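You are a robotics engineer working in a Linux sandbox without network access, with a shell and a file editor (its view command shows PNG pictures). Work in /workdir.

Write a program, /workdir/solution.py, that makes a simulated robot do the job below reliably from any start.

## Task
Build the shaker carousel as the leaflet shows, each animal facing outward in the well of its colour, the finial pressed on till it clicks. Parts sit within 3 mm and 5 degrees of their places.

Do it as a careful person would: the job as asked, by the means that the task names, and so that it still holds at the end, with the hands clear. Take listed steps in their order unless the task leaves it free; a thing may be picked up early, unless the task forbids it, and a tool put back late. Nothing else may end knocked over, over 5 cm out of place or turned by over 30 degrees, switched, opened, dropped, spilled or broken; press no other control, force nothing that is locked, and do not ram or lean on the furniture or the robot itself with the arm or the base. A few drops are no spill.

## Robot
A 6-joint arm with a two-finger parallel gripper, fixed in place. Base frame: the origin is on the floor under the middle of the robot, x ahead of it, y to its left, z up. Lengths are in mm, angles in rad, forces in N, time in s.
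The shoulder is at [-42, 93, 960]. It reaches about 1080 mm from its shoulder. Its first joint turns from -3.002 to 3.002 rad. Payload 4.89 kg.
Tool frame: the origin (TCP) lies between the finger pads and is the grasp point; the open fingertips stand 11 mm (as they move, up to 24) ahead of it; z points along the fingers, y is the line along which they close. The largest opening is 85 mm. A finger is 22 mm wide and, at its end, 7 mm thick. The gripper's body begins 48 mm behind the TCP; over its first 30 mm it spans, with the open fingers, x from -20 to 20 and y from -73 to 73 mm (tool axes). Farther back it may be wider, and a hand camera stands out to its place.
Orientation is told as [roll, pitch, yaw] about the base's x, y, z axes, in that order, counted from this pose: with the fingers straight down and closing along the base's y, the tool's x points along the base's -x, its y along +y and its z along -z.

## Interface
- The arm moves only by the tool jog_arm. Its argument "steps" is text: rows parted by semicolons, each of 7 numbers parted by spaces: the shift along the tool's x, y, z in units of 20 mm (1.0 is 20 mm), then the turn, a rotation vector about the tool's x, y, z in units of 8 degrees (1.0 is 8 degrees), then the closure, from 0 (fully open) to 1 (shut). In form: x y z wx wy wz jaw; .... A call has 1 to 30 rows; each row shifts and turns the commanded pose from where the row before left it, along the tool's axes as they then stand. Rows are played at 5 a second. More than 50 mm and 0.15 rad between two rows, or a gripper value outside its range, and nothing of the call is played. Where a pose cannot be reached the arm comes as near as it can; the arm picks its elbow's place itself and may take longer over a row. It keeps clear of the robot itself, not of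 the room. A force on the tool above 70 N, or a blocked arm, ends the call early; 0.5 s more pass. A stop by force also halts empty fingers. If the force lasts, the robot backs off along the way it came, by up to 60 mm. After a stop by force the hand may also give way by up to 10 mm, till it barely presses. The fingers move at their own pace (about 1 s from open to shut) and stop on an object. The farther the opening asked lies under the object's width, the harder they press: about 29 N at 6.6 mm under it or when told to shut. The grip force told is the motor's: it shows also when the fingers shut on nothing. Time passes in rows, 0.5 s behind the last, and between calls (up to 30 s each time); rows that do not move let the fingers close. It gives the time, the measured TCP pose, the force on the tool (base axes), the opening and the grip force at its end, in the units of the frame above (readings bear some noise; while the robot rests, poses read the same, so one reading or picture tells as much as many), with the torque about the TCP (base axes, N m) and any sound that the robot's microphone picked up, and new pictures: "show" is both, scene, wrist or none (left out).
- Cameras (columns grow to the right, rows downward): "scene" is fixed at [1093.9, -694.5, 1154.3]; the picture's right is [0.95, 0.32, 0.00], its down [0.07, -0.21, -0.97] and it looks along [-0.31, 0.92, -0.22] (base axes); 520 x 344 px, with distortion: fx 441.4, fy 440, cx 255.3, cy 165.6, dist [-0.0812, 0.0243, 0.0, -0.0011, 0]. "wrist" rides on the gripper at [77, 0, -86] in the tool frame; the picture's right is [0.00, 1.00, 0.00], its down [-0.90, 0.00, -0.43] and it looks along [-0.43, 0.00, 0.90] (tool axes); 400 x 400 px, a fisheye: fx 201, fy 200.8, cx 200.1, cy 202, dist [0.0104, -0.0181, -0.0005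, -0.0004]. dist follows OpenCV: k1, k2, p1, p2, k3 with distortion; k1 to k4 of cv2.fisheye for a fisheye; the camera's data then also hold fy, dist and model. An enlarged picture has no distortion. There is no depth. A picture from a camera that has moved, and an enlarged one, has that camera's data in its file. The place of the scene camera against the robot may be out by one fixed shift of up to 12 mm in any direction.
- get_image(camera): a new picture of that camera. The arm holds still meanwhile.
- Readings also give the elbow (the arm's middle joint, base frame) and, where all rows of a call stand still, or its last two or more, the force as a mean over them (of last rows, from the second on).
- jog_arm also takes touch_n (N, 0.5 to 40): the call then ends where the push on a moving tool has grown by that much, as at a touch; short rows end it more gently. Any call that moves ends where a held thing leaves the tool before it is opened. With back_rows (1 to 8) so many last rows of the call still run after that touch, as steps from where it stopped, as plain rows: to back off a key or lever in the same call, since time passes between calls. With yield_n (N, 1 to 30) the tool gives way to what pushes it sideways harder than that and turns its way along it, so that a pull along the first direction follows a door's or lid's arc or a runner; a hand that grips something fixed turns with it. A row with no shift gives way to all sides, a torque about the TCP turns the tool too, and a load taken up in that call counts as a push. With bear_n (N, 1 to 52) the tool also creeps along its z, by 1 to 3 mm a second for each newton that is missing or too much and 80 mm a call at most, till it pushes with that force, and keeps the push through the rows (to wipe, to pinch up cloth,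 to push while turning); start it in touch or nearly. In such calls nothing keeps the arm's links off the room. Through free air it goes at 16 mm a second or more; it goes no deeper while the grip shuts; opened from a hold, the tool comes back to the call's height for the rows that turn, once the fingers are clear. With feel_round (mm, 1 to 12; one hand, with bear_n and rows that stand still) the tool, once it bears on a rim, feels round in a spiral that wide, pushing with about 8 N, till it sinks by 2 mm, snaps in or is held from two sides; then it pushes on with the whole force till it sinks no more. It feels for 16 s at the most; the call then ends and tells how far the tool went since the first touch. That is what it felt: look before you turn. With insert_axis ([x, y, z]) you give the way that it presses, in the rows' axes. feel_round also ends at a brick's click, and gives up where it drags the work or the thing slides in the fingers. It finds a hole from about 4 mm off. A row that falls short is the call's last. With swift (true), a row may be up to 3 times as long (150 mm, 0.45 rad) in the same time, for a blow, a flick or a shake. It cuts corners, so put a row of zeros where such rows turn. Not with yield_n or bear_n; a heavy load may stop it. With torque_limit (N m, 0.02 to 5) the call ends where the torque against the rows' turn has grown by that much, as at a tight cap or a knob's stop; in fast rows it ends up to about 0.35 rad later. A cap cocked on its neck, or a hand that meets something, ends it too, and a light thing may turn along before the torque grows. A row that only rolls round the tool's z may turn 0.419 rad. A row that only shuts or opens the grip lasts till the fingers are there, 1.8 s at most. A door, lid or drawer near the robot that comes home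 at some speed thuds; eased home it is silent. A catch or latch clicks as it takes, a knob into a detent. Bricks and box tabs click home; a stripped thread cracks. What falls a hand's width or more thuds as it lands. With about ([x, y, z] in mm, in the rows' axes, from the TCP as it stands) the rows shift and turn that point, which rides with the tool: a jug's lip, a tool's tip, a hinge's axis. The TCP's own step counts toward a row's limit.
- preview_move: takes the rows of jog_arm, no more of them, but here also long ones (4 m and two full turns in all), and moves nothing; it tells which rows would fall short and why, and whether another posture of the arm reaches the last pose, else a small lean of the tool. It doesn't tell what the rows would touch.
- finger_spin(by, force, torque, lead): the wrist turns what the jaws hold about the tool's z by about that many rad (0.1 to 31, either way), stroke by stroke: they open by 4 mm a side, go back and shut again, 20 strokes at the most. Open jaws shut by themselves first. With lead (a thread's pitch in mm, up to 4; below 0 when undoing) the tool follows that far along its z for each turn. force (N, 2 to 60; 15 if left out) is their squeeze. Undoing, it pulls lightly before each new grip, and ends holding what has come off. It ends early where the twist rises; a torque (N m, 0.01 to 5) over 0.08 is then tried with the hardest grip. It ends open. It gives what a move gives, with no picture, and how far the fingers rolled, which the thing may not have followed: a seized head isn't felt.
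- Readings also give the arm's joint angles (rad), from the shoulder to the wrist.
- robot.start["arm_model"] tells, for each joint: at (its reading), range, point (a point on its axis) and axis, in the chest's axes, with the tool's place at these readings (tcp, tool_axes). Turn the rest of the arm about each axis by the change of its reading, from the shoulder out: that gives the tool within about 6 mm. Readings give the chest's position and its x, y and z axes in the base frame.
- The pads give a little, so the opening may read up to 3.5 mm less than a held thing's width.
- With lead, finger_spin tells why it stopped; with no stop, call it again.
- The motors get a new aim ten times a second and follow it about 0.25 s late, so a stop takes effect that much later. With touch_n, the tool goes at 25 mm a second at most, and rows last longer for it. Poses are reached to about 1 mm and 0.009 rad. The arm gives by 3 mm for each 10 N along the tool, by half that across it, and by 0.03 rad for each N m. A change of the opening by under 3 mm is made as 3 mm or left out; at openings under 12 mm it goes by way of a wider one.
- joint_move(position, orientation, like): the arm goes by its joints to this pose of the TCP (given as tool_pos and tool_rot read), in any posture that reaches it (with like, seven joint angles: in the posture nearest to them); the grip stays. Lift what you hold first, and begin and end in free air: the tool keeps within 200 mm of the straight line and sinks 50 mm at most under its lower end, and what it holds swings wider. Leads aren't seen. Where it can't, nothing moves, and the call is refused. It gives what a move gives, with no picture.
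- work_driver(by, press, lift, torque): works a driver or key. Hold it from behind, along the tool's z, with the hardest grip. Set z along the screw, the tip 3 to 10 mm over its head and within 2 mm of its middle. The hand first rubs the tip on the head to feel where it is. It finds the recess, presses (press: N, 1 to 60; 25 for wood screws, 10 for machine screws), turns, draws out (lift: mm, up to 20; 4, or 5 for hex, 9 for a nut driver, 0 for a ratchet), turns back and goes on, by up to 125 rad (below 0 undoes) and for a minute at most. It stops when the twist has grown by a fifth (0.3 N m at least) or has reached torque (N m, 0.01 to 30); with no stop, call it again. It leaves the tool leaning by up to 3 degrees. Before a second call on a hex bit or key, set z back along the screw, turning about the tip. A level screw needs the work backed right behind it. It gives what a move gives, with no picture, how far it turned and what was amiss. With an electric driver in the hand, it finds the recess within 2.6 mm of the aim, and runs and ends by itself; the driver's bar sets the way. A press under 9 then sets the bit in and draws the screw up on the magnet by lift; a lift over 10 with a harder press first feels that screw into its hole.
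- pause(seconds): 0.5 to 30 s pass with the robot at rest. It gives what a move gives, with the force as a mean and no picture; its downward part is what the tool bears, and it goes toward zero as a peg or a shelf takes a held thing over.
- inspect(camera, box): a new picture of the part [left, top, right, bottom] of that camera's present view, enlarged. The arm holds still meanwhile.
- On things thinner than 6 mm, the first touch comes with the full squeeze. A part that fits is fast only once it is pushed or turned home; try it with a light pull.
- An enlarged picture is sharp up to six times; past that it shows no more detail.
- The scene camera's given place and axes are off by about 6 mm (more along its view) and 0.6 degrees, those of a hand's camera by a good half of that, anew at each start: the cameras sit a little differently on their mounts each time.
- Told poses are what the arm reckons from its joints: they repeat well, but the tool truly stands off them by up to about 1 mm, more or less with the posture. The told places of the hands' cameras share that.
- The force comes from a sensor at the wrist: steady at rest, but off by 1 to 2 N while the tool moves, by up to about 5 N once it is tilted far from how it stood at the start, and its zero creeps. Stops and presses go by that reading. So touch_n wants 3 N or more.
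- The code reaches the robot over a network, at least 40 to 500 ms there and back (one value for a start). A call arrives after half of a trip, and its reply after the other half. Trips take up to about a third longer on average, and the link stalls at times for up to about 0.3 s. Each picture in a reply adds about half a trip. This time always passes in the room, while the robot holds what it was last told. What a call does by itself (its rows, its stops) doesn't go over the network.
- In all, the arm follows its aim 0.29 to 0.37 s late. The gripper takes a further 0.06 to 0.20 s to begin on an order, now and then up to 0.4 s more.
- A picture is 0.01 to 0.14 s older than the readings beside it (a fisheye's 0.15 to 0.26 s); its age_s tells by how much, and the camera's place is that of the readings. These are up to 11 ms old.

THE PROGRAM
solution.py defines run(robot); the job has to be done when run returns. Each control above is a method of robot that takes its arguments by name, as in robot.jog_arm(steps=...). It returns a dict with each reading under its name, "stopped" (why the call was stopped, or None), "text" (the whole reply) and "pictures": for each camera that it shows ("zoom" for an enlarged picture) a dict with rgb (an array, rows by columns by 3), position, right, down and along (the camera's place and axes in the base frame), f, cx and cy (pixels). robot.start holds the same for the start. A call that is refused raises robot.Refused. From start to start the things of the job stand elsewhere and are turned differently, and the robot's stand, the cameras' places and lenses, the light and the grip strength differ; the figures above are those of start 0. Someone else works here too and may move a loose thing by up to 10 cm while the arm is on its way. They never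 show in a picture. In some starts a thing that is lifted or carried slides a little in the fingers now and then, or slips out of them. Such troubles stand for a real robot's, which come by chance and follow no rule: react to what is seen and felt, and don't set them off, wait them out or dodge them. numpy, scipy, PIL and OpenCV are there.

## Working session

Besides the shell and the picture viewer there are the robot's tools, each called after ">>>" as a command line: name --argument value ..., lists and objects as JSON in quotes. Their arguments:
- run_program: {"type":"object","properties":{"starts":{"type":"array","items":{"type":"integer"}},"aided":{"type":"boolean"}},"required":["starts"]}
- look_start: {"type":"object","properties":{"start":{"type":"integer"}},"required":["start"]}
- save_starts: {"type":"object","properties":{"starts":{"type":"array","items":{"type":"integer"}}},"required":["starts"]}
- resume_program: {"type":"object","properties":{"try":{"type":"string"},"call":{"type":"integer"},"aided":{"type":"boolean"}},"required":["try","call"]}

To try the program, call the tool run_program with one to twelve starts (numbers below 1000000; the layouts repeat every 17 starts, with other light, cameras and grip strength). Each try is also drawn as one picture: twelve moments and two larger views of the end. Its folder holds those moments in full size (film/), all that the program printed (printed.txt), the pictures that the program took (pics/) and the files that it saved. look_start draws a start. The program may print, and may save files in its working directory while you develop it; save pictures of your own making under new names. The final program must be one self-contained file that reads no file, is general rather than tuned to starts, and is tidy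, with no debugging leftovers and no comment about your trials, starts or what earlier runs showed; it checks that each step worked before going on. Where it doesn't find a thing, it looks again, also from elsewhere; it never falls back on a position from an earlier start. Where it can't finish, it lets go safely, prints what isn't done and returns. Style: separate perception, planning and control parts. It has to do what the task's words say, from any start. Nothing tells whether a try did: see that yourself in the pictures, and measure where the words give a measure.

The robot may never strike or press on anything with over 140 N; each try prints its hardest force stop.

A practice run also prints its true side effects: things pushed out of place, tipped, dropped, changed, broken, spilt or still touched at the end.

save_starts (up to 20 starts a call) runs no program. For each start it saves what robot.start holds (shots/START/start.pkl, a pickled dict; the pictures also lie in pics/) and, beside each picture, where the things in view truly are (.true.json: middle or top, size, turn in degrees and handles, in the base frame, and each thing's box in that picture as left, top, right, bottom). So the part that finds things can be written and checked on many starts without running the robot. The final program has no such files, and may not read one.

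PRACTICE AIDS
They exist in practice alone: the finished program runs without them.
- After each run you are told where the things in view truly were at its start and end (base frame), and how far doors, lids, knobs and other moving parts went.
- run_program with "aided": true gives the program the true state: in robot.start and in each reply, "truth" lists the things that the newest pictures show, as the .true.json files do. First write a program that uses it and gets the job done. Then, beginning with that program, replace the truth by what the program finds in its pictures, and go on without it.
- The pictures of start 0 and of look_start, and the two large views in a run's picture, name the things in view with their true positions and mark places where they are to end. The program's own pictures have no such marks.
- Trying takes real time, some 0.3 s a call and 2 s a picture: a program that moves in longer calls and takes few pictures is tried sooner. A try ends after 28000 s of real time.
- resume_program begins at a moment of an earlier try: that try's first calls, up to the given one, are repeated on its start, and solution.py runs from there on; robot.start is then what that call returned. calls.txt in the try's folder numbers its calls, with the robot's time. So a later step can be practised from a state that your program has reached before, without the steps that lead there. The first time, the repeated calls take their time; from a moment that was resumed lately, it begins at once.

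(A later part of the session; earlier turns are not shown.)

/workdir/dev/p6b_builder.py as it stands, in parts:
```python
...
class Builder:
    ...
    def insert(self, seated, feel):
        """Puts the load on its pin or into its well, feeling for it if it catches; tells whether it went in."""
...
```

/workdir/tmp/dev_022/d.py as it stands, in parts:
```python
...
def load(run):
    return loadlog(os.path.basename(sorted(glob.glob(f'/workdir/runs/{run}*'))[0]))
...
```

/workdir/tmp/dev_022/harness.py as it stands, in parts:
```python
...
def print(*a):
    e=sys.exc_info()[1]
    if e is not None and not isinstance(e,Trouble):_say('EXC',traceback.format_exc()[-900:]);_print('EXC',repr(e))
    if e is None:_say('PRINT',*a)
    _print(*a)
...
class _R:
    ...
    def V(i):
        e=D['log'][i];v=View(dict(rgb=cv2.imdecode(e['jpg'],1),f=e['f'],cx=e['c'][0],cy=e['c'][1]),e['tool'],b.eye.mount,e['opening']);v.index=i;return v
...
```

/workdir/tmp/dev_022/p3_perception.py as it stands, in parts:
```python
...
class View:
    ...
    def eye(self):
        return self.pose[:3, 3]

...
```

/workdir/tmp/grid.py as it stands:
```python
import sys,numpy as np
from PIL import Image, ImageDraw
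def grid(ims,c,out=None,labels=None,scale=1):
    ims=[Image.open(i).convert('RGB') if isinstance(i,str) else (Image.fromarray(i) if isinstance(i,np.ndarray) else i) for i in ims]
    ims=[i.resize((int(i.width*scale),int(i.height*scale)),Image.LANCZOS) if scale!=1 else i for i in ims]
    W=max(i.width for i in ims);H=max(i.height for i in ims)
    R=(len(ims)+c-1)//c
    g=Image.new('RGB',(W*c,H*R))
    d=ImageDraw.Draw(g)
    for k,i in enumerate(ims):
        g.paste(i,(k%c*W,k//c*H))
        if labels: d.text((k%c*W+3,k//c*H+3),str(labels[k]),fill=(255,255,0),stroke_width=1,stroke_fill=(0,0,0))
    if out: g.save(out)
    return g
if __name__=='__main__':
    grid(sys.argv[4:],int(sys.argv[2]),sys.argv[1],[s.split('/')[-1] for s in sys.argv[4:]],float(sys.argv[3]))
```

>>> run_program --starts '[47,35,38,40,42,44]' --aided true

```text
start 47: the program ran to its end; ended at 1026 s after 490 calls; force stops 0; side effects: none; picture: runs/024_start47/film.png
truly, at the start (base frame, mm): carousel foot middle [747.0, 198.0, 778.0], turned 175.0 degrees; brass bearing middle [698.0, 674.0, 745.0], turned 10.0 degrees; large tray middle [814.0, 453.0, 754.0], turned -90.0 degrees; hen shaker middle [919.0, 247.0, 771.0], turned -133.0 degrees; pig shaker middle [687.0, -195.0, 761.0], turned 41.0 degrees; fox shaker middle [572.0, -147.0, 778.0], turned -169.0 degrees; rabbit shaker middle [738.0, 26.0, 776.0], turned -152.0 degrees; bear shaker middle [563.0, -42.0, 775.0], turned -129.0 degrees; owl shaker middle [903.0, -138.0, 774.0], turned 154.0 degrees; cat shaker middle [657.0, -325.0, 778.0], turned 13.0 degrees; thick column middle [563.0, 188.0, 796.0], turned 10.0 degrees; small tray middle [890.0, -8.0, 754.0], turned -92.0 degrees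; hen shaker middle [804.0, -131.0, 771.0], turned 107.0 degrees; owl shaker middle [607.0, 45.0, 774.0], turned -80.0 degrees; dog shaker middle [558.0, -320.0, 778.0], turned -66.0 degrees; bear shaker middle [680.0, -90.0, 775.0], turned -159.0 degrees
truly, at the end (base frame, mm): carousel foot middle [747.0, 198.0, 778.0], turned 175.0 degrees; large tray middle [747.0, 197.0, 784.0], turned -114.0 degrees; hen shaker middle [670.0, 233.0, 807.0], turned -112.0 degrees; pig shaker middle [671.0, 157.0, 797.0], turned -63.0 degrees; fox shaker middle [731.0, 114.0, 814.0], turned -10.0 degrees; rabbit shaker middle [801.0, 133.0, 812.0], turned 40.0 degrees; bear shaker middle [832.0, 200.0, 811.0], turned 92.0 degrees; owl shaker middle [799.0, 266.0, 810.0], turned 143.0 degrees; cat shaker middle [726.0, 279.0, 814.0], turned -166.0 degrees; thick column middle [644.0, 199.0, 791.0], turned 83.0 degrees; small tray middle [890.0, -8.0, 754.0], turned -92.0 degrees; hen shaker middle [804.0, -131.0, 771.0], turned 107.0 degrees; owl shaker middle [589.0, 37.0, 774.0], turned -90.0 degrees; dog shaker middle [558.0, -320.0, 778.0], turned -66.0 degrees; bear shaker middle [680.0, -90.0, 775.0], turned -159.0 degrees; thin column middle [641.0, 473.0, 794.0], turned -68.0 degrees
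Setback: the thick column has slipped out of the fingers.
Not done: the thick column, the small tray, the yellow hen, the red dog, the purple owl, the teal bear, the thin column, the canopy, the finial.

start 35: the program ran to its end; ended at 1346 s after 674 calls; force stops 0; side effects: none; picture: runs/024_start35/film.png
truly, at the start (base frame, mm): carousel foot middle [570.0, 595.0, 778.0], turned -45.0 degrees; brass bearing middle [489.0, 466.0, 745.0], turned -50.0 degrees; large tray middle [407.0, 884.0, 754.0], turned 97.0 degrees; hen shaker middle [852.0, 310.0, 771.0], turned -98.0 degrees; pig shaker middle [712.0, 421.0, 761.0], turned 59.0 degrees; fox shaker middle [895.0, 182.0, 778.0], turned -163.0 degrees; rabbit shaker middle [683.0, 321.0, 776.0], turned 95.0 degrees; bear shaker middle [740.0, 243.0, 775.0], turned -116.0 degrees; owl shaker middle [651.0, 484.0, 774.0], turned 134.0 degrees; cat shaker middle [604.0, 362.0, 778.0], turned 63.0 degrees; thick column middle [340.0, 652.0, 796.0], turned -92.0 degrees; small tray middle [830.0, 571.0, 754.0], turned -52.0 degrees; hen shaker middle [831.0, 212.0, 771.0], turned 18.0 degrees; owl shaker middle [802.0, 418.0, 774.0], turned 138.0 degrees; dog shaker middle [643.0, 259.0, 778.0], turned 96.0 degrees; bear shaker middle [756.0, 339.0, 775.0], turned 124.0 degrees
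truly, at the end (base frame, mm): carousel foot middle [569.0, 596.0, 778.0], turned -45.0 degrees; large tray middle [569.0, 596.0, 784.0], turned 84.0 degrees; hen shaker middle [654.0, 586.0, 807.0], turned 83.0 degrees; pig shaker middle [629.0, 656.0, 797.0], turned 135.0 degrees; fox shaker middle [559.0, 680.0, 814.0], turned -173.0 degrees; rabbit shaker middle [496.0, 641.0, 812.0], turned -122.0 degrees; bear shaker middle [489.0, 567.0, 811.0], turned -71.0 degrees; owl shaker middle [541.0, 515.0, 810.0], turned -20.0 degrees; cat shaker middle [614.0, 524.0, 814.0], turned 31.0 degrees; thick column middle [569.0, 596.0, 854.0], turned -127.0 degrees; small tray middle [569.0, 595.0, 878.0], turned 85.0 degrees; hen shaker middle [621.0, 591.0, 901.0], turned 85.0 degrees; owl shaker middle [796.0, 717.0, 756.0], turned -85.0 degrees; dog shaker middle [516.0, 599.0, 908.0], turned -95.0 degrees; bear shaker middle [756.0, 339.0, 775.0], turned 124.0 degrees; thin column middle [306.0, 706.0, 794.0], turned -24.0 degrees
Setback: the thick column has slipped out of the fingers.
Setback: the small tray has slipped out of the fingers.
Setback: the purple owl has slipped out of the fingers.
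Setback: the purple owl cannot be taken.
Setback: the purple owl cannot be taken.
Setback: the purple owl cannot be taken.
Setback: the purple owl cannot be taken.
Setback: the purple owl cannot be taken.
Setback: the purple owl cannot be taken.
Setback: the purple owl cannot be taken.
Setback: the purple owl cannot be taken.
Setback: the purple owl cannot be taken.
Not done: the purple owl, the teal bear, the thin column, the canopy, the finial.

start 38: the program ran to its end; ended at 1899 s after 902 calls; force stops 0; side effects: merry teal bear on the floor; picture: runs/024_start38/film.png
truly, at the start (base frame, mm): carousel foot middle [415.0, 567.0, 778.0], turned 178.0 degrees; brass bearing middle [28.0, 890.0, 745.0], turned 22.0 degrees; large tray middle [321.0, 920.0, 754.0], turned 43.0 degrees; hen shaker middle [555.0, 460.0, 771.0], turned 142.0 degrees; pig shaker middle [797.0, 340.0, 761.0], turned -79.0 degrees; fox shaker middle [822.0, 427.0, 778.0], turned -51.0 degrees; rabbit shaker middle [532.0, 730.0, 776.0], turned -30.0 degrees; bear shaker middle [712.0, 393.0, 775.0], turned 78.0 degrees; owl shaker middle [621.0, 370.0, 774.0], turned -139.0 degrees; cat shaker middle [615.0, 503.0, 778.0], turned 40.0 degrees; thick column middle [251.0, 718.0, 796.0], turned 154.0 degrees; small tray middle [733.0, 615.0, 754.0], turned -51.0 degrees; hen shaker middle [680.0, 309.0, 771.0], turned -121.0 degrees; owl shaker middle [490.0, 844.0, 774.0], turned -15.0 degrees; dog shaker middle [603.0, 266.0, 778.0], turned 2.0 degrees; bear shaker middle [581.0, 664.0, 775.0], turned 98.0 degrees
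truly, at the end (base frame, mm): carousel foot middle [414.0, 566.0, 778.0], turned 178.0 degrees; large tray middle [415.0, 567.0, 784.0], turned 23.0 degrees; hen shaker middle [447.0, 489.0, 807.0], turned 23.0 degrees; pig shaker middle [497.0, 544.0, 797.0], turned 74.0 degrees; fox shaker middle [483.0, 616.0, 814.0], turned 127.0 degrees; rabbit shaker middle [419.0, 651.0, 812.0], turned 179.0 degrees; bear shaker middle [351.0, 623.0, 811.0], turned -131.0 degrees; owl shaker middle [331.0, 552.0, 810.0], turned -79.0 degrees; cat shaker middle [375.0, 493.0, 814.0], turned -28.0 degrees; thick column middle [414.0, 566.0, 854.0], turned 133.0 degrees; small tray middle [414.0, 566.0, 878.0], turned 24.0 degrees; hen shaker middle [437.0, 518.0, 901.0], turned 24.0 degrees; owl shaker middle [464.0, 587.0, 904.0], turned 112.0 degrees; dog shaker middle [392.0, 615.0, 908.0], turned -157.0 degrees; bear shaker middle [-202.0, 191.0, 13.0], turned 84.0 degrees; thin column middle [151.0, 779.0, 794.0], turned -31.0 degrees
Setback: the thick column has slipped out of the fingers.
Setback: the small tray has slipped out of the fingers.
Setback: the purple owl has slipped out of the fingers.
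Setback: the purple owl is not to be seen.
Setback: the fingers met something at the purple owl.
Setback: the purple owl is not to be seen.
Setback: the teal bear does not sit right.
Setback: the arm was stopped on its way.
Setback: there is no free way.
Setback: the yellow hen cannot be looked at.
Setback: there is no free way.
Setback: there is no free way.
Setback: there is no free way.
Setback: there is no free way.
Setback: there is no free way.
Setback: there is no free way.
Setback: there is no free way.
Setback: there is no free way.
Setback: there is no free way.
Not done: the white hen, the blue rabbit, the green owl, the pink pig, the brown bear, the black cat, the orange fox, the thin column, the canopy, the finial.

start 40: the program ran to its end; ended at 2364 s after 1111 calls; force stops 0; side effects: none; picture: runs/024_start40/film.png
truly, at the start (base frame, mm): carousel foot middle [516.0, 625.0, 778.0], turned -46.0 degrees; brass bearing middle [294.0, 664.0, 745.0], turned -130.0 degrees; large tray middle [392.0, 891.0, 754.0], turned 52.0 degrees; hen shaker middle [450.0, 474.0, 771.0], turned 67.0 degrees; pig shaker middle [758.0, 368.0, 761.0], turned -40.0 degrees; fox shaker middle [546.0, 320.0, 778.0], turned 114.0 degrees; rabbit shaker middle [576.0, 408.0, 776.0], turned -28.0 degrees; bear shaker middle [792.0, 194.0, 775.0], turned 160.0 degrees; owl shaker middle [734.0, 265.0, 774.0], turned 25.0 degrees; cat shaker middle [869.0, 326.0, 778.0], turned -124.0 degrees; thick column middle [108.0, 877.0, 796.0], turned 151.0 degrees; small tray middle [752.0, 538.0, 754.0], turned -45.0 degrees; hen shaker middle [668.0, 335.0, 771.0], turned 133.0 degrees; owl shaker middle [622.0, 791.0, 774.0], turned -34.0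 degrees; dog shaker middle [687.0, 433.0, 778.0], turned 133.0 degrees; bear shaker middle [797.0, 308.0, 775.0], turned -102.0 degrees
truly, at the end (base frame, mm): carousel foot middle [516.0, 625.0, 778.0], turned -46.0 degrees; large tray middle [516.0, 624.0, 784.0], turned 46.0 degrees; hen shaker middle [577.0, 565.0, 807.0], turned 45.0 degrees; pig shaker middle [601.0, 635.0, 797.0], turned 97.0 degrees; fox shaker middle [561.0, 696.0, 814.0], turned 149.0 degrees; rabbit shaker middle [488.0, 703.0, 812.0], turned -158.0 degrees; bear shaker middle [436.0, 650.0, 811.0], turned -108.0 degrees; owl shaker middle [445.0, 577.0, 810.0], turned -57.0 degrees; cat shaker middle [508.0, 540.0, 814.0], turned -6.0 degrees; thick column middle [516.0, 624.0, 854.0], turned 171.0 degrees; small tray middle [516.0, 624.0, 878.0], turned 45.0 degrees; hen shaker middle [553.0, 587.0, 901.0], turned 45.0 degrees; owl shaker middle [553.0, 663.0, 907.0], turned 139.0 degrees; dog shaker middle [479.0, 661.0, 908.0], turned -134.0 degrees; bear shaker middle [797.0, 308.0, 775.0], turned -102.0 degrees; thin column middle [207.0, 799.0, 794.0], turned -54.0 degrees
Setback: the bearing has slipped out of the fingers.
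Setback: the thick column has slipped out of the fingers.
Setback: the small tray has slipped out of the fingers.
Setback: the red dog has slid down in the fingers.
Setback: the purple owl has slipped out of the fingers.
Setback: the purple owl is not to be seen.
Setback: the purple owl is not to be seen.
Setback: the purple owl is not to be seen.
Setback: the purple owl does not sit right.
Setback: the purple owl does not sit right.
Setback: the purple owl is not to be seen.
Setback: the purple owl is not to be seen.
Not done: the purple owl, the teal bear, the thin column, the canopy, the finial.

start 42: the program ran to its end; ended at 2261 s after 1091 calls; force stops 0; side effects: none; picture: runs/024_start42/film.png
truly, at the start (base frame, mm): carousel foot middle [451.0, 520.0, 778.0], turned -27.0 degrees; brass bearing middle [112.0, 857.0, 745.0], turned -27.0 degrees; large tray middle [356.0, 843.0, 754.0], turned -50.0 degrees; hen shaker middle [591.0, 225.0, 771.0], turned 75.0 degrees; pig shaker middle [867.0, 138.0, 761.0], turned 83.0 degrees; fox shaker middle [729.0, 186.0, 778.0], turned -1.0 degrees; rabbit shaker middle [795.0, 328.0, 776.0], turned 133.0 degrees; bear shaker middle [606.0, 383.0, 775.0], turned -31.0 degrees; owl shaker middle [551.0, 346.0, 774.0], turned -152.0 degrees; cat shaker middle [663.0, 437.0, 778.0], turned 71.0 degrees; thick column middle [225.0, 645.0, 796.0], turned -158.0 degrees; small tray middle [748.0, 550.0, 754.0], turned -35.0 degrees; hen shaker middle [718.0, 278.0, 771.0], turned 151.0 degrees; owl shaker middle [699.0, 359.0, 774.0], turned 95.0 degrees; dog shaker middle [812.0, 219.0, 778.0], turned 135.0 degrees; bear shaker middle [545.0, 682.0, 775.0], turned 2.0 degrees
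truly, at the end (base frame, mm): carousel foot middle [451.0, 520.0, 778.0], turned -27.0 degrees; large tray middle [451.0, 520.0, 784.0], turned -66.0 degrees; hen shaker middle [373.0, 486.0, 807.0], turned -67.0 degrees; pig shaker middle [429.0, 439.0, 797.0], turned -15.0 degrees; fox shaker middle [502.0, 452.0, 814.0], turned 37.0 degrees; rabbit shaker middle [534.0, 517.0, 812.0], turned 88.0 degrees; bear shaker middle [507.0, 585.0, 811.0], turned 139.0 degrees; owl shaker middle [435.0, 604.0, 810.0], turned -170.0 degrees; cat shaker middle [376.0, 560.0, 814.0], turned -118.0 degrees; thick column middle [451.0, 520.0, 854.0], turned -163.0 degrees; small tray middle [451.0, 521.0, 878.0], turned -68.0 degrees; hen shaker middle [402.0, 501.0, 901.0], turned -68.0 degrees; owl shaker middle [471.0, 471.0, 904.0], turned 22.0 degrees; dog shaker middle [499.0, 540.0, 908.0], turned 112.0 degrees; bear shaker middle [430.0, 571.0, 905.0], turned -158.0 degrees; thin column middle [451.0, 521.0, 946.0], turned -62.0 degrees
Setback: the thick column has slipped out of the fingers.
Setback: the small tray has slipped out of the fingers.
Setback: the purple owl has slipped out of the fingers.
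Setback: the purple owl is not to be seen.
Setback: the purple owl is not to be seen.
Setback: the canopy does not go in.
Setback: the fingers met something at the canopy.
Setback: the fingers met something at the canopy.
Setback: the fingers met something at the canopy.
Setback: the fingers met something at the canopy.
Setback: the fingers met something at the canopy.
Setback: the fingers met something at the canopy.
Setback: the fingers met something at the canopy.
Setback: the fingers met something at the canopy.
Setback: the fingers met something at the canopy.
Not done: the canopy, the finial.

start 44: the program ran to its end; ended at 854 s after 470 calls; force stops 0; side effects: none; picture: runs/024_start44/film.png
truly, at the start (base frame, mm): carousel foot middle [551.0, 538.0, 778.0], turned 138.0 degrees; brass bearing middle [199.0, 857.0, 745.0], turned 85.0 degrees; large tray middle [461.0, 782.0, 754.0], turned -42.0 degrees; hen shaker middle [847.0, 192.0, 771.0], turned 135.0 degrees; pig shaker middle [829.0, 270.0, 761.0], turned -47.0 degrees; fox shaker middle [796.0, 162.0, 778.0], turned 136.0 degrees; rabbit shaker middle [825.0, 378.0, 776.0], turned 165.0 degrees; bear shaker middle [759.0, 258.0, 775.0], turned 135.0 degrees; owl shaker middle [640.0, 307.0, 774.0], turned -133.0 degrees; cat shaker middle [806.0, 656.0, 778.0], turned -5.0 degrees; thick column middle [250.0, 770.0, 796.0], turned 91.0 degrees; small tray middle [883.0, 532.0, 754.0], turned -37.0 degrees; hen shaker middle [694.0, 385.0, 771.0], turned -63.0 degrees; owl shaker middle [736.0, 709.0, 774.0], turned -47.0 degrees; dog shaker middle [728.0, 191.0, 778.0], turned 135.0 degrees; bear shaker middle [724.0, 596.0, 775.0], turned 146.0 degrees
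truly, at the end (base frame, mm): carousel foot middle [551.0, 538.0, 778.0], turned 138.0 degrees; large tray middle [551.0, 538.0, 784.0], turned -70.0 degrees; hen shaker middle [472.0, 508.0, 807.0], turned -70.0 degrees; pig shaker middle [525.0, 457.0, 797.0], turned -19.0 degrees; fox shaker middle [597.0, 468.0, 814.0], turned 34.0 degrees; rabbit shaker middle [635.0, 530.0, 812.0], turned 84.0 degrees; bear shaker middle [610.0, 599.0, 811.0], turned 136.0 degrees; owl shaker middle [539.0, 623.0, 810.0], turned -173.0 degrees; cat shaker middle [478.0, 582.0, 814.0], turned -121.0 degrees; thick column middle [584.0, 563.0, 791.0], turned 79.0 degrees; small tray middle [883.0, 532.0, 754.0], turned -37.0 degrees; hen shaker middle [694.0, 385.0, 771.0], turned -63.0 degrees; owl shaker middle [736.0, 709.0, 774.0], turned -47.0 degrees; dog shaker middle [728.0, 191.0, 778.0], turned 135.0 degrees; bear shaker middle [724.0, 596.0, 775.0], turned 146.0 degrees; thin column middle [407.0, 693.0, 794.0], turned -31.0 degrees
Setback: the thick column has slipped out of the fingers.
Not done: the thick column, the small tray, the yellow hen, the red dog, the purple owl, the teal bear, the thin column, the canopy, the finial.
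```

```bash
cd /workdir; dev/sm 024 60; dev/lg 024_start47 "DROP" 200 140 | grep -v -E "measure_built|sits_right|CHECK" | head -24; dev/lg 024_start44 "DROP" 200 140 | grep -v -E "measure_built|sits_right|CHECK" | head -16
```

```text
024_start35: 252 DROP thick column [526. 613. 871.] 46;254 thick column slipped;324 DROP small tray [782. 589. 904.] 214;326 small tray slipped;434 DROP purple owl [597. 632. 969.] 46;436 purple owl slipped;492 purple owl cannot be taken;514 purple owl cannot be taken;536 purple owl cannot be taken;560 purple owl cannot be taken;582 purple owl cannot be taken;604 purple owl cannot be taken;626 purple owl cannot be taken;650 purple owl cannot be taken;672 purple owl cannot be taken;674 PRINT Not done: the purple owl, the teal bear, the thin ;
024_start38: 254 DROP thick column [387. 599. 870.] 43;256 thick column slipped;328 DROP small tray [678. 618. 894.] 268;330 small tray slipped;437 DROP purple owl [469. 604. 930.] 66;439 purple owl slipped;546 purple owl is not to be seen;622 fingers met something at the purple owl;710 purple owl is not to be seen;778 teal bear does not sit right;826 arm was stopped on its way;860 TROUBLE there is no free way;882 yellow hen cannot be looked at;884 TROUBLE there is no free way;886 TROUBLE there is no free way;888 TROUBLE there is no free way;890 TROUBLE there is no free way;892 TROUBLE there is no free way;894 TROUBLE there is no free way;896 TROUBLE there is no free way;898 TROUBLE there is no free way;900 TROUBLE there is no free way;902 PRINT Not done: the white hen, the blue rabbit, the gree;
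024_start40: 86 bearing slipped;289 DROP thick column [457. 686. 871.] 85;291 thick column slipped;401 DROP small tray [706. 564. 899.] 200;403 small tray slipped;493 red dog has slid down in the fingers;567 DROP purple owl [568. 646. 930.] 57;569 purple owl slipped;669 purple owl is not to be seen;737 purple owl is not to be seen;813 purple owl is not to be seen;913 purple owl does not sit right;960 purple owl does not sit right;1038 purple owl is not to be seen;1109 purple owl is not to be seen;1111 PRINT Not done: the purple owl, the teal bear, the thin;
024_start42: 247 DROP thick column [418. 548. 891.] 43;249 thick column slipped;323 DROP small tray [696. 556. 895.] 248;325 small tray slipped;431 DROP purple owl [499. 463. 909.] 74;433 purple owl slipped;528 purple owl is not to be seen;602 purple owl is not to be seen;805 canopy does not go in;841 fingers met something at the canopy;872 fingers met something at the canopy;903 fingers met something at the canopy;934 fingers met something at the canopy;965 fingers met something at the canopy;996 fingers met something at the canopy;1027 fingers met something at the canopy;1058 fingers met something at the canopy;1089 fingers met something at the canopy;1091 PRINT Not done: the canopy, the finial.;
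024_start44: 270 DROP thick column [515. 582. 889.] 57;272 thick column slipped;470 PRINT Not done: the thick column, the small tray, the ye;
024_start47: 273 DROP thick column [718. 197. 871.] 29;275 thick column slipped;490 PRINT Not done: the thick column, the small tray, the ye;
[273 p81] DROP thick column [718. 197. 871.] 29
[275 p81] TROUBLE the thick column has slipped out of the fingers
[317 p101] identify thick column sup 0.09 at [647. 188. 777.] d [-10.6 -8.6 -0.4] rot [ 0.3 -0.8 0. ]
[317 p101] identify thick column sup 0.67 at [699.5 191.8 791.8] d [-12.9 4.9 -0.4] rot [-2. 0.3 -0. ]
[319 p102] cross_check thick column sup 0.66 at [699.3 191.3 792.4] d [-0.2 -0.5 0.6] rot [ 0.3 0.6 -0.1]
[319 p102] === add thick column
[319 p102] transfer thick column None
[319 p102] transfer thick column None
[319 p102] transfer thick column None
[319 p102] transfer finial None
[319 p102] transfer finial ('lean 101 dir -178 open 38', [-15.1, -0.4, 5.6])
[322 p103] confirm finial sup 0.48 at [586.4 319.2 752.4] d [ 0.8 -0.7 -0.9] rot [-0.3 4. -0. ]
[322 p103] confirm finial sup 0.52 at [586.4 319.4 752.1] d [ 0.5 -0.2 -2.3] rot [ 0.2 -4.3 0. ]
[324 p103] jog_arm 8 touch_n=6 [579.9, 325.7, 766.4] F [0.7, 0.0, 0.4] w 36.7 
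[327 p104] track_load finial sup 0.49 at [586.8 318.4 780.7] d [ 1. -0.1 -0.7] rot [-0.5 -1.7 -0. ]
[329 p105] track_load finial sup 0.49 at [585.8 330.5 793.1] d [ 0.1 -0. -0.2] rot [ 0.3 -1.1 0. ]
[330 p105] jog_arm 10 touch_n=4 [577.9, 336.5, 772.4] F [0.3, 0.5, -0.4] w 21.6 
[331 p105] jog_arm 10 touch_n=4 [577.7, 336.3, 766.6] F [0.4, 0.5, 0.9] w 21.6 stopped in row 8: TOUCH (line)
[336 p106] identify finial sup 0.16 at [577.7 337.3 740.3] d [ 3.5 -3.3 -0. ] rot [ 0. -0. -0.]
[336 p106] identify finial sup 0.57 at [584.9 330.4 752.4] d [-0.9 -0.4 -0.9] rot [ 1.5 -4.3 -1.2]
[338 p107] cross_check finial sup 0.49 at [584.2 330.5 753.4] d [-0.2 -0.1 0.3] rot [0.7 2.6 0.1]
[338 p107] === add thick column
[338 p107] transfer thick column None
[338 p107] transfer thick column None
[270 p79] DROP thick column [515. 582. 889.] 57
[271 p79] jog_arm 2 [515.9, 582.4, 958.6] F [0.4, -0.1, 0.5] w 46.5 heard: thud
[272 p79] TROUBLE the thick column has slipped out of the fingers
[312 p98] identify thick column sup 0.15 at [540.9 571.8 776.4] d [-19.9 5.9 -0.6] rot [-0.7 -1.1 -0. ]
[312 p98] identify thick column sup 0.67 at [530.6 574.6 793. ] d [24.5 -0.9 1.2] rot [1.9 1.4 0. ]
[315 p99] cross_check thick column sup 0.64 at [530.8 573.5 791.1] d [ 0.2 -1.2 -1.9] rot [-0.7 -1.5 -0. ]
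[315 p99] === add thick column
[315 p99] transfer thick column None
[315 p99] transfer thick column None
[315 p99] transfer thick column None
[315 p99] transfer thin column ('lean 0 dir 52 open 41', [0.0, 0.0, 67.1])
[318 p100] confirm thin column sup 0.57 at [365.3 622.7 740.3] d [-0.1 -0.1 0.1] rot [0. 0. 0.]
[318 p100] confirm thin column sup 0.57 at [365.4 622.7 740.3] d [0.1 0. 0. ] rot [-0. 0. -0.1]
[320 p100] jog_arm 16 touch_n=6 [365.4, 623.1, 807.6] F [-0.2, 0.1, 0.3] w 40.0 
[323 p101] track_load thin column sup 0.60 at [364.8 622.7 771.2] d [-0.2 0.5 0.4] rot [ 0.2 0. -0. ]
[325 p102] track_load thin column sup 0.60 at [408.4 693.3 779.7] d [ 0.1 -0. -0.1] rot [-0. -0. -0.]
```

```bash
cd /workdir; dev/lg 024_start42 "=== add canopy" 60 150 | grep -v -E "track_load|measure_built" | cut -c1-150 | head -44
```

```text
[748 p271] === add canopy
[748 p271] transfer canopy ('lean 50 dir 15 open 44', [-8.9, -2.4, 46.8])
[751 p272] confirm canopy sup 0.51 at [1004.1 474.6 740. ] d [-0.2 -0.3 -0.2] rot [0. 0. 0.]
[751 p272] confirm canopy sup 0.51 at [1004.2 474.7 739.9] d [ 0.1 0.1 -0. ] rot [ 0. 0. -0.1]
[753 p272] jog_arm 6 touch_n=6 [997.1, 468.8, 786.5] F [-0.9, -2.7, 1.4] w 43.9 
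[762 p275] jog_arm 1 touch_n=5 [445.1, 515.3, 1062.3] F [-0.8, -2.5, 0.5] w 26.9 
[763 p275] jog_arm 3 touch_n=4.5 [444.2, 515.5, 1048.0] F [-0.7, -2.7, 0.6] w 26.9 
[764 p275] jog_arm 9 touch_n=3.5 [444.5, 515.6, 1040.1] F [-1.0, -2.6, 0.3] w 26.9 
[765 p275] jog_arm 13 touch_n=4.5 [444.7, 515.9, 1002.7] F [-1.3, -3.2, 2.2] w 26.9 
[766 p275] jog_arm 6 touch_n=3.5 [444.8, 515.5, 1002.8] F [-1.3, -2.6, 1.9] w 26.9 stopped in row 3: TOUCH (line)
[768 p275] jog_arm 6 touch_n=3.5 [444.6, 515.4, 1002.8] F [-1.1, -2.5, 2.3] w 26.9 stopped in row 4: TOUCH (line)
[770 p275] jog_arm 10 bear_n=8 feel_round=4 [444.3, 515.2, 1001.3] F [-1.0, -1.9, 7.6] w 26.4 went: [-0.4, -0.7, -1.4]
[771 p275] jog_arm 6 touch_n=3.5 [444.2, 515.2, 1001.3] F [-1.0, -2.8, 2.7] w 26.4 stopped in row 4: TOUCH (line)
[780 p278] jog_arm 2 touch_n=5 [445.8, 516.7, 1057.9] F [-0.9, -2.8, 0.4] w 26.4 
[781 p278] jog_arm 3 touch_n=4.5 [445.5, 516.6, 1046.5] F [-0.8, -2.7, 2.2] w 26.4 stopped in row 3: TOUCH (line)
[783 p278] jog_arm 1 touch_n=4.5 [445.4, 516.5, 1046.5] F [-1.1, -2.7, 2.4] w 26.4 stopped in row 1: TOUCH (line)
[785 p278] jog_arm 10 bear_n=8 feel_round=6 [449.4, 511.5, 1046.5] F [-1.3, -1.9, 7.9] w 26.4 went: [4.0, -4.8, 0.3]
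[786 p278] jog_arm 1 touch_n=4.5 [449.4, 512.0, 1046.1] F [-0.9, -2.3, 1.1] w 26.4 stopped in row 1: TOUCH (line)
[794 p281] measure_load sup 0.44 at [ 451. 518.5 1006.2] d [ 0.3 0.4 -0. ] rot [-0. -0. 0.1]
[795 p281] jog_arm 2 touch_n=5 [448.2, 516.9, 1051.1] F [-0.7, -2.7, 0.6] w 26.4 
[796 p281] jog_arm 3 touch_n=4.5 [448.4, 516.9, 1044.7] F [-1.0, -2.8, 0.9] w 26.4 stopped in row 3: TOUCH (line)
[798 p281] jog_arm 2 touch_n=4.5 [448.4, 516.9, 1044.3] F [-0.7, -2.3, 1.3] w 26.4 stopped in row 2: TOUCH (line)
```

```bash
cd /workdir; dev/lg 024_start42 "=== add canopy" 60 150 | grep -E "track_load|measure_built|measure_load" | cut -c1-150 | head -14; dev/sh 024_start42 272,273,274,275,276,278,281,282 0.95 4
```

```text
[756 p273] track_load canopy sup 0.52 at [1003.5 474.7 769.8] d [-0.7 0. 0.8] rot [-0. 0.2 -1.1]
[756 p273] track_load canopy sup 0.52 at [1003.5 474.7 769.8] d [-0.7 0. 0.8] rot [-0.1 0.3 6.9]
[756 p273] track_load canopy sup 0.52 at [1003.5 474.7 769.8] d [-0.7 0. 0.8] rot [-0. 0.3 2.9]
[756 p273] track_load canopy sup 0.52 at [1003.5 474.7 769.8] d [-0.7 0. 0.8] rot [-0. 0.2 -5.1]
[756 p273] track_load canopy sup 0.52 at [1003.5 474.7 769.8] d [-0.7 0. 0.8] rot [-0. 0.3 -9.1]
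[759 p274] measure_built thin column sup 0.69 at [450.4 520.6 892.4] d [-0.2 -0.2 0.3] rot [ 0.2 0. -0.1]
[761 p275] track_load canopy sup 0.47 at [ 451.6 521.3 1015.4] d [-0. -0. -0.1] rot [ 0. 0.1 -0.2]
[761 p275] track_load canopy sup 0.47 at [ 451.6 521.3 1015.3] d [-0. -0. -0.1] rot [-0. 0.1 7.8]
[761 p275] track_load canopy sup 0.47 at [ 451.6 521.3 1015.3] d [-0. -0.1 -0.1] rot [-0. 0.1 3.7]
[761 p275] track_load canopy sup 0.47 at [ 451.6 521.3 1015.3] d [-0.1 -0.1 -0.1] rot [-0. 0.1 -4.2]
[761 p275] track_load canopy sup 0.47 at [ 451.8 521.4 1015.3] d [ 0.2 0. -0.1] rot [-0.1 0. -8. ]
[776 p276] measure_built thin column sup 0.68 at [450.5 521.5 892.5] d [0. 0.8 0.4] rot [-0.1 -0. 0.3]
[778 p277] track_load canopy sup 0.52 at [ 453.4 522.2 1012.5] d [ 0.1 -0.6 0.5] rot [-0.8 1.3 -2.5]
[778 p277] track_load canopy sup 0.41 at [ 451.1 521.2 1012.7] d [-2.2 -1.6 0.7] rot [-0.9 0.9 6.7]
```

View /workdir/tmp/a.png

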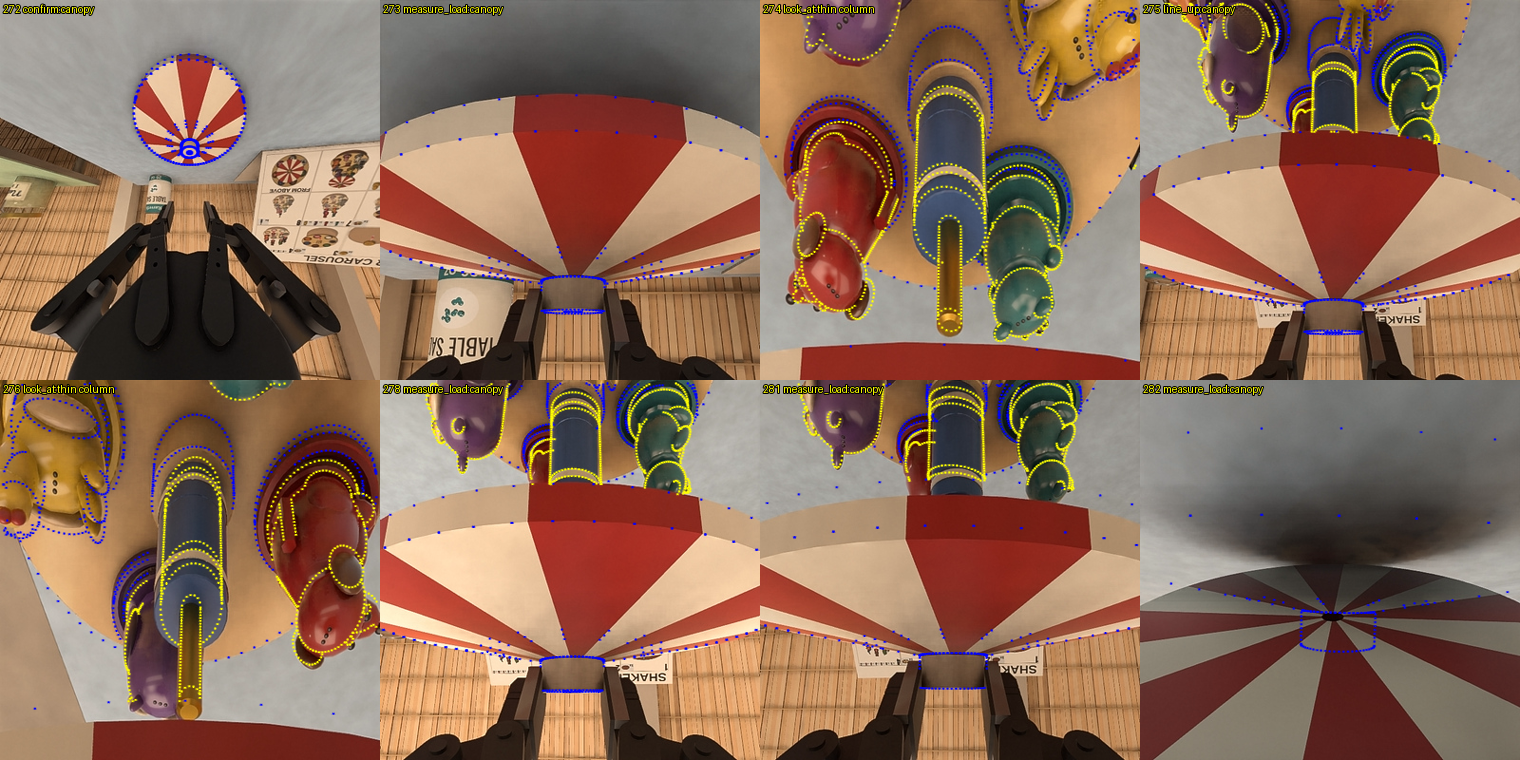

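```bash
cd /workdir; cat > tmp/h6.py <<'E'
import sys;sys.path.insert(0,'/workdir/dev')
from d import *
ims=[];lab=[]
for run in ('024_start38','024_start40','024_start42'):
    D=load(run);V=D['views']
    print(run,['%.0e'%max(abs(q[:3,:3].T@q[:3,:3]-np.eye(3)).max() for q in v.e['before']['poses'].values()) for v in V[60::30]])
    call=int([l for l in open(f'runs/{run}/log.txt') if 'DROP purple' in l][0][1:4])
    idx=[i for i,v in enumerate(V) if v.e['call']>call]
    T=[t for i in idx[:20] for t in V[i].e['truth'] if 'owl' in t['name']];print({(tuple(t['centre']),t['tilt']) for t in T},V[idx[0]].e['before']['poses']['foot'][:3,3])
    L=[i for i in idx if V[i].tag=='look_at:purple owl'][:3]
    for i in idx[:1]+L: ims.append(V[i].rgb);lab.append(f'{run[4:]} {i} {V[i].tag}')
grid(ims,4,'/workdir/tmp/a.png',lab)
E
python3 tmp/h6.py
```

```text
024_start38 ['2e-13', '1e-08', '6e-06', '4e-03', '7e-03', '7e-03', '7e-03', '7e-03', '6e-01', '7e+07']
{((331.0, 552.0, 810.0), 0), ((529.0, 770.0, 756.0), 96)} [415.22 565.92 740.39]
024_start40 ['7e-15', '1e-10', '3e-08', '3e-05', '3e-04', '1e-02', '1e-02', '1e-02', '1e-02', '1e-02', '6e+01', '6e+01', '6e+01']
{((445.0, 577.0, 810.0), 0), ((745.0, 553.0, 756.0), 95)} [515.9  623.86 739.57]
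024_start42 ['7e-14', '4e-09', '2e-06', '3e-03', '3e-03', '3e-03', '3e-03', '4e-02', '4e-01', '4e-01', '4e-01', '4e-01']
{((616.0, 306.0, 756.0), 96), ((435.0, 604.0, 810.0), 0)} [451.42 520.67 740.14]
```

View /workdir/tmp/a.png

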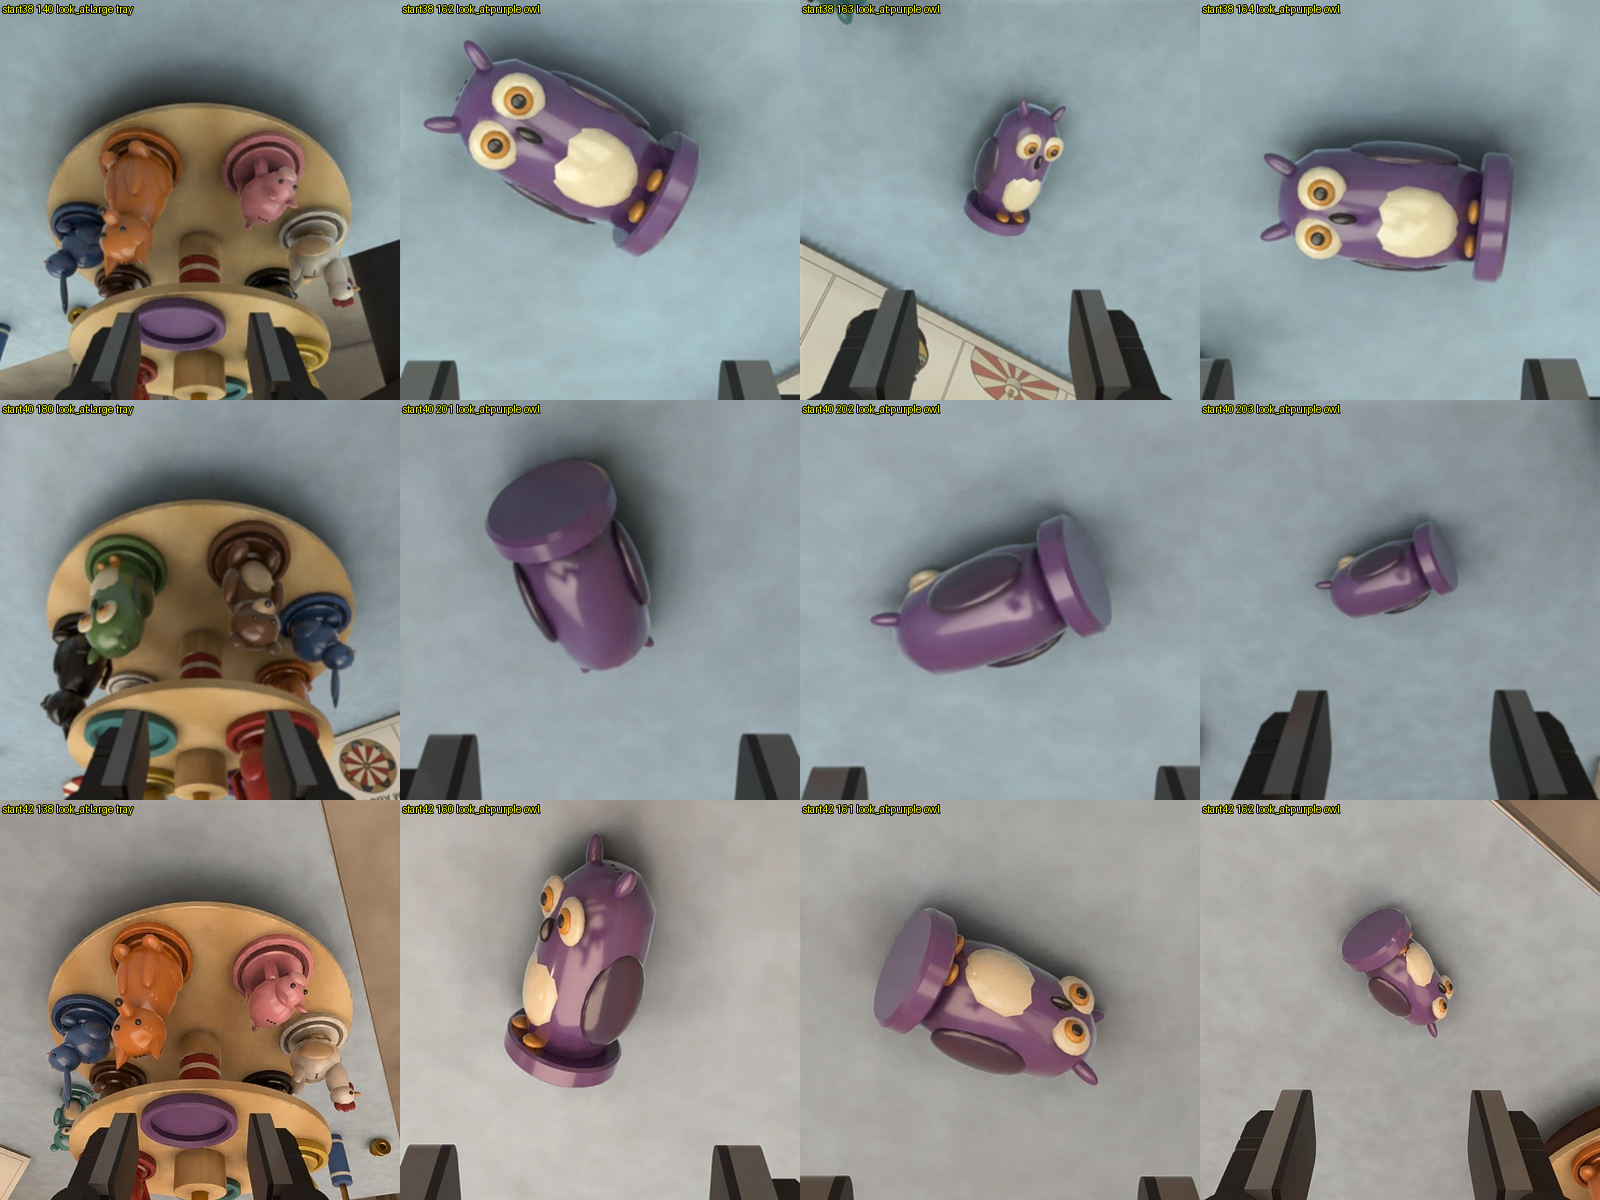

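```bash
cd /workdir; for s in 38 40 42; do dev/lg 024_start$s "DROP purple" 200 140 | grep -E "(identify|cross_check) purple" | head -9; echo; done
```

```text
[488 p162] identify purple owl sup 0.12 at [538.1 774.1 740.4] d [ 0.5 -6.7 0. ] rot [-0. 0. -0.7]
[488 p162] identify purple owl sup 0.27 at [541.9 799.4 759. ] d [ -6.5 -14.7 -0.2] rot [ 2.4 3.1 -3.6]
[490 p163] identify purple owl sup 0.22 at [533.4 768.2 740.4] d [ -4.2 -12.6 -0. ] rot [ 0. -0. -0.1]
[490 p163] identify purple owl sup 0.40 at [543.2 803.1 757.1] d [ -5.2 -10.9 -2.3] rot [ 4. 9.4 -0.3]
[492 p164] cross_check purple owl sup 0.26 at [542.4 800.8 758.7] d [-0.7 -2.3 1.6] rot [ 0.9 -2.1 2.6]
[494 p165] identify purple owl sup 0.24 at [455.1 587.9 871.8] d [-7.8 0.4 1.1] rot [ 4.3 -3. -2.2]
[494 p165] identify purple owl sup 0.31 at [455.5 586.8 875.3] d [-7.2 -0.7 1.5] rot [0.2 3. 1.3]
[496 p166] cross_check purple owl sup 0.01 at [456. 586.2 874.6] d [ 0.5 -0.6 -0.7] rot [1.1 0.9 4.3]
[498 p167] identify purple owl sup 0.24 at [473.5 586.2 870.7] d [10.6 -1.3 -0. ] rot [1.1 2. 2.8]

[615 p201] identify purple owl sup 0.20 at [731.9 566.2 739.8] d [-9.5 4.9 0. ] rot [0. 0. 2.2]
[615 p201] identify purple owl sup 0.45 at [714.7 565.5 758.2] d [ 6.5 -6.6 -0.5] rot [ 3.8 5.2 -6.6]
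[617 p202] cross_check purple owl sup 0.42 at [714.1 565.7 757.7] d [ 2. -2.2 -5.1] rot [-0.3 -1.2 -3.3]
[619 p203] identify purple owl sup 0.15 at [746.1 556.2 739.8] d [ 4.7 -5.1 0. ] rot [-0. 0. 6.9]
[619 p203] identify purple owl sup 0.40 at [713.9 565.5 757.1] d [ 5.8 -6.6 -1.6] rot [ 3.4 4.2 -4.1]
[621 p204] cross_check purple owl sup 0.36 at [712.8 566.2 757.9] d [ 1.5 2.6 -3.9] rot [ 0.8 0. -3.6]
[623 p205] identify purple owl sup 0.27 at [559.3 657.7 872.6] d [ 6.6 -4.5 2.2] rot [ 0.4 -1.8 1.2]
[623 p205] identify purple owl sup 0.31 at [555.6 654.2 876.2] d [ 2.6 -7.9 2.7] rot [ 2.1 -0.8 -0.4]
[625 p206] cross_check purple owl sup 0.06 at [551. 655. 874.] d [-4.6 0.8 -2.2] rot [ 3.7 4.7 10.1]

[482 p160] identify purple owl sup 0.23 at [605.8 321.9 740.2] d [-13.6 14.2 -0. ] rot [-0. 0. 7.1]
[482 p160] identify purple owl sup 0.41 at [629. 276. 758.7] d [-1.2 1.4 -0.4] rot [-3.1 1.1 1. ]
[484 p161] cross_check purple owl sup 0.29 at [629.7 275.4 758.5] d [ 1.2 -1.3 -1.5] rot [-1.4 4.1 -5.2]
[486 p162] identify purple owl sup 0.20 at [629.4 284.3 740.2] d [ 10. -23.5 0. ] rot [ 0. -0. 5.8]
[486 p162] identify purple owl sup 0.45 at [628.5 273.1 760.2] d [-1.7 -1.5 0.1] rot [5.8 0.7 4.8]
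[488 p163] cross_check purple owl sup 0.19 at [628.9 271.4 764. ] d [0.7 0.5 0.6] rot [2.2 0.7 1.6]
[490 p164] identify purple owl sup 0.22 at [466.6 480.4 869.2] d [-4.5 8.2 -1.2] rot [ 0.5 -7.1 -6.5]
[490 p164] identify purple owl sup 0.27 at [473.2 472.2 889. ] d [-18.5 28.2 -0.3] rot [-0.3 3.1 4.1]
[492 p165] identify purple owl sup 0.23 at [461.9 465.9 871.1] d [-9.2 -6.3 0.7] rot [ 0.1 -1.2 2.3]
```

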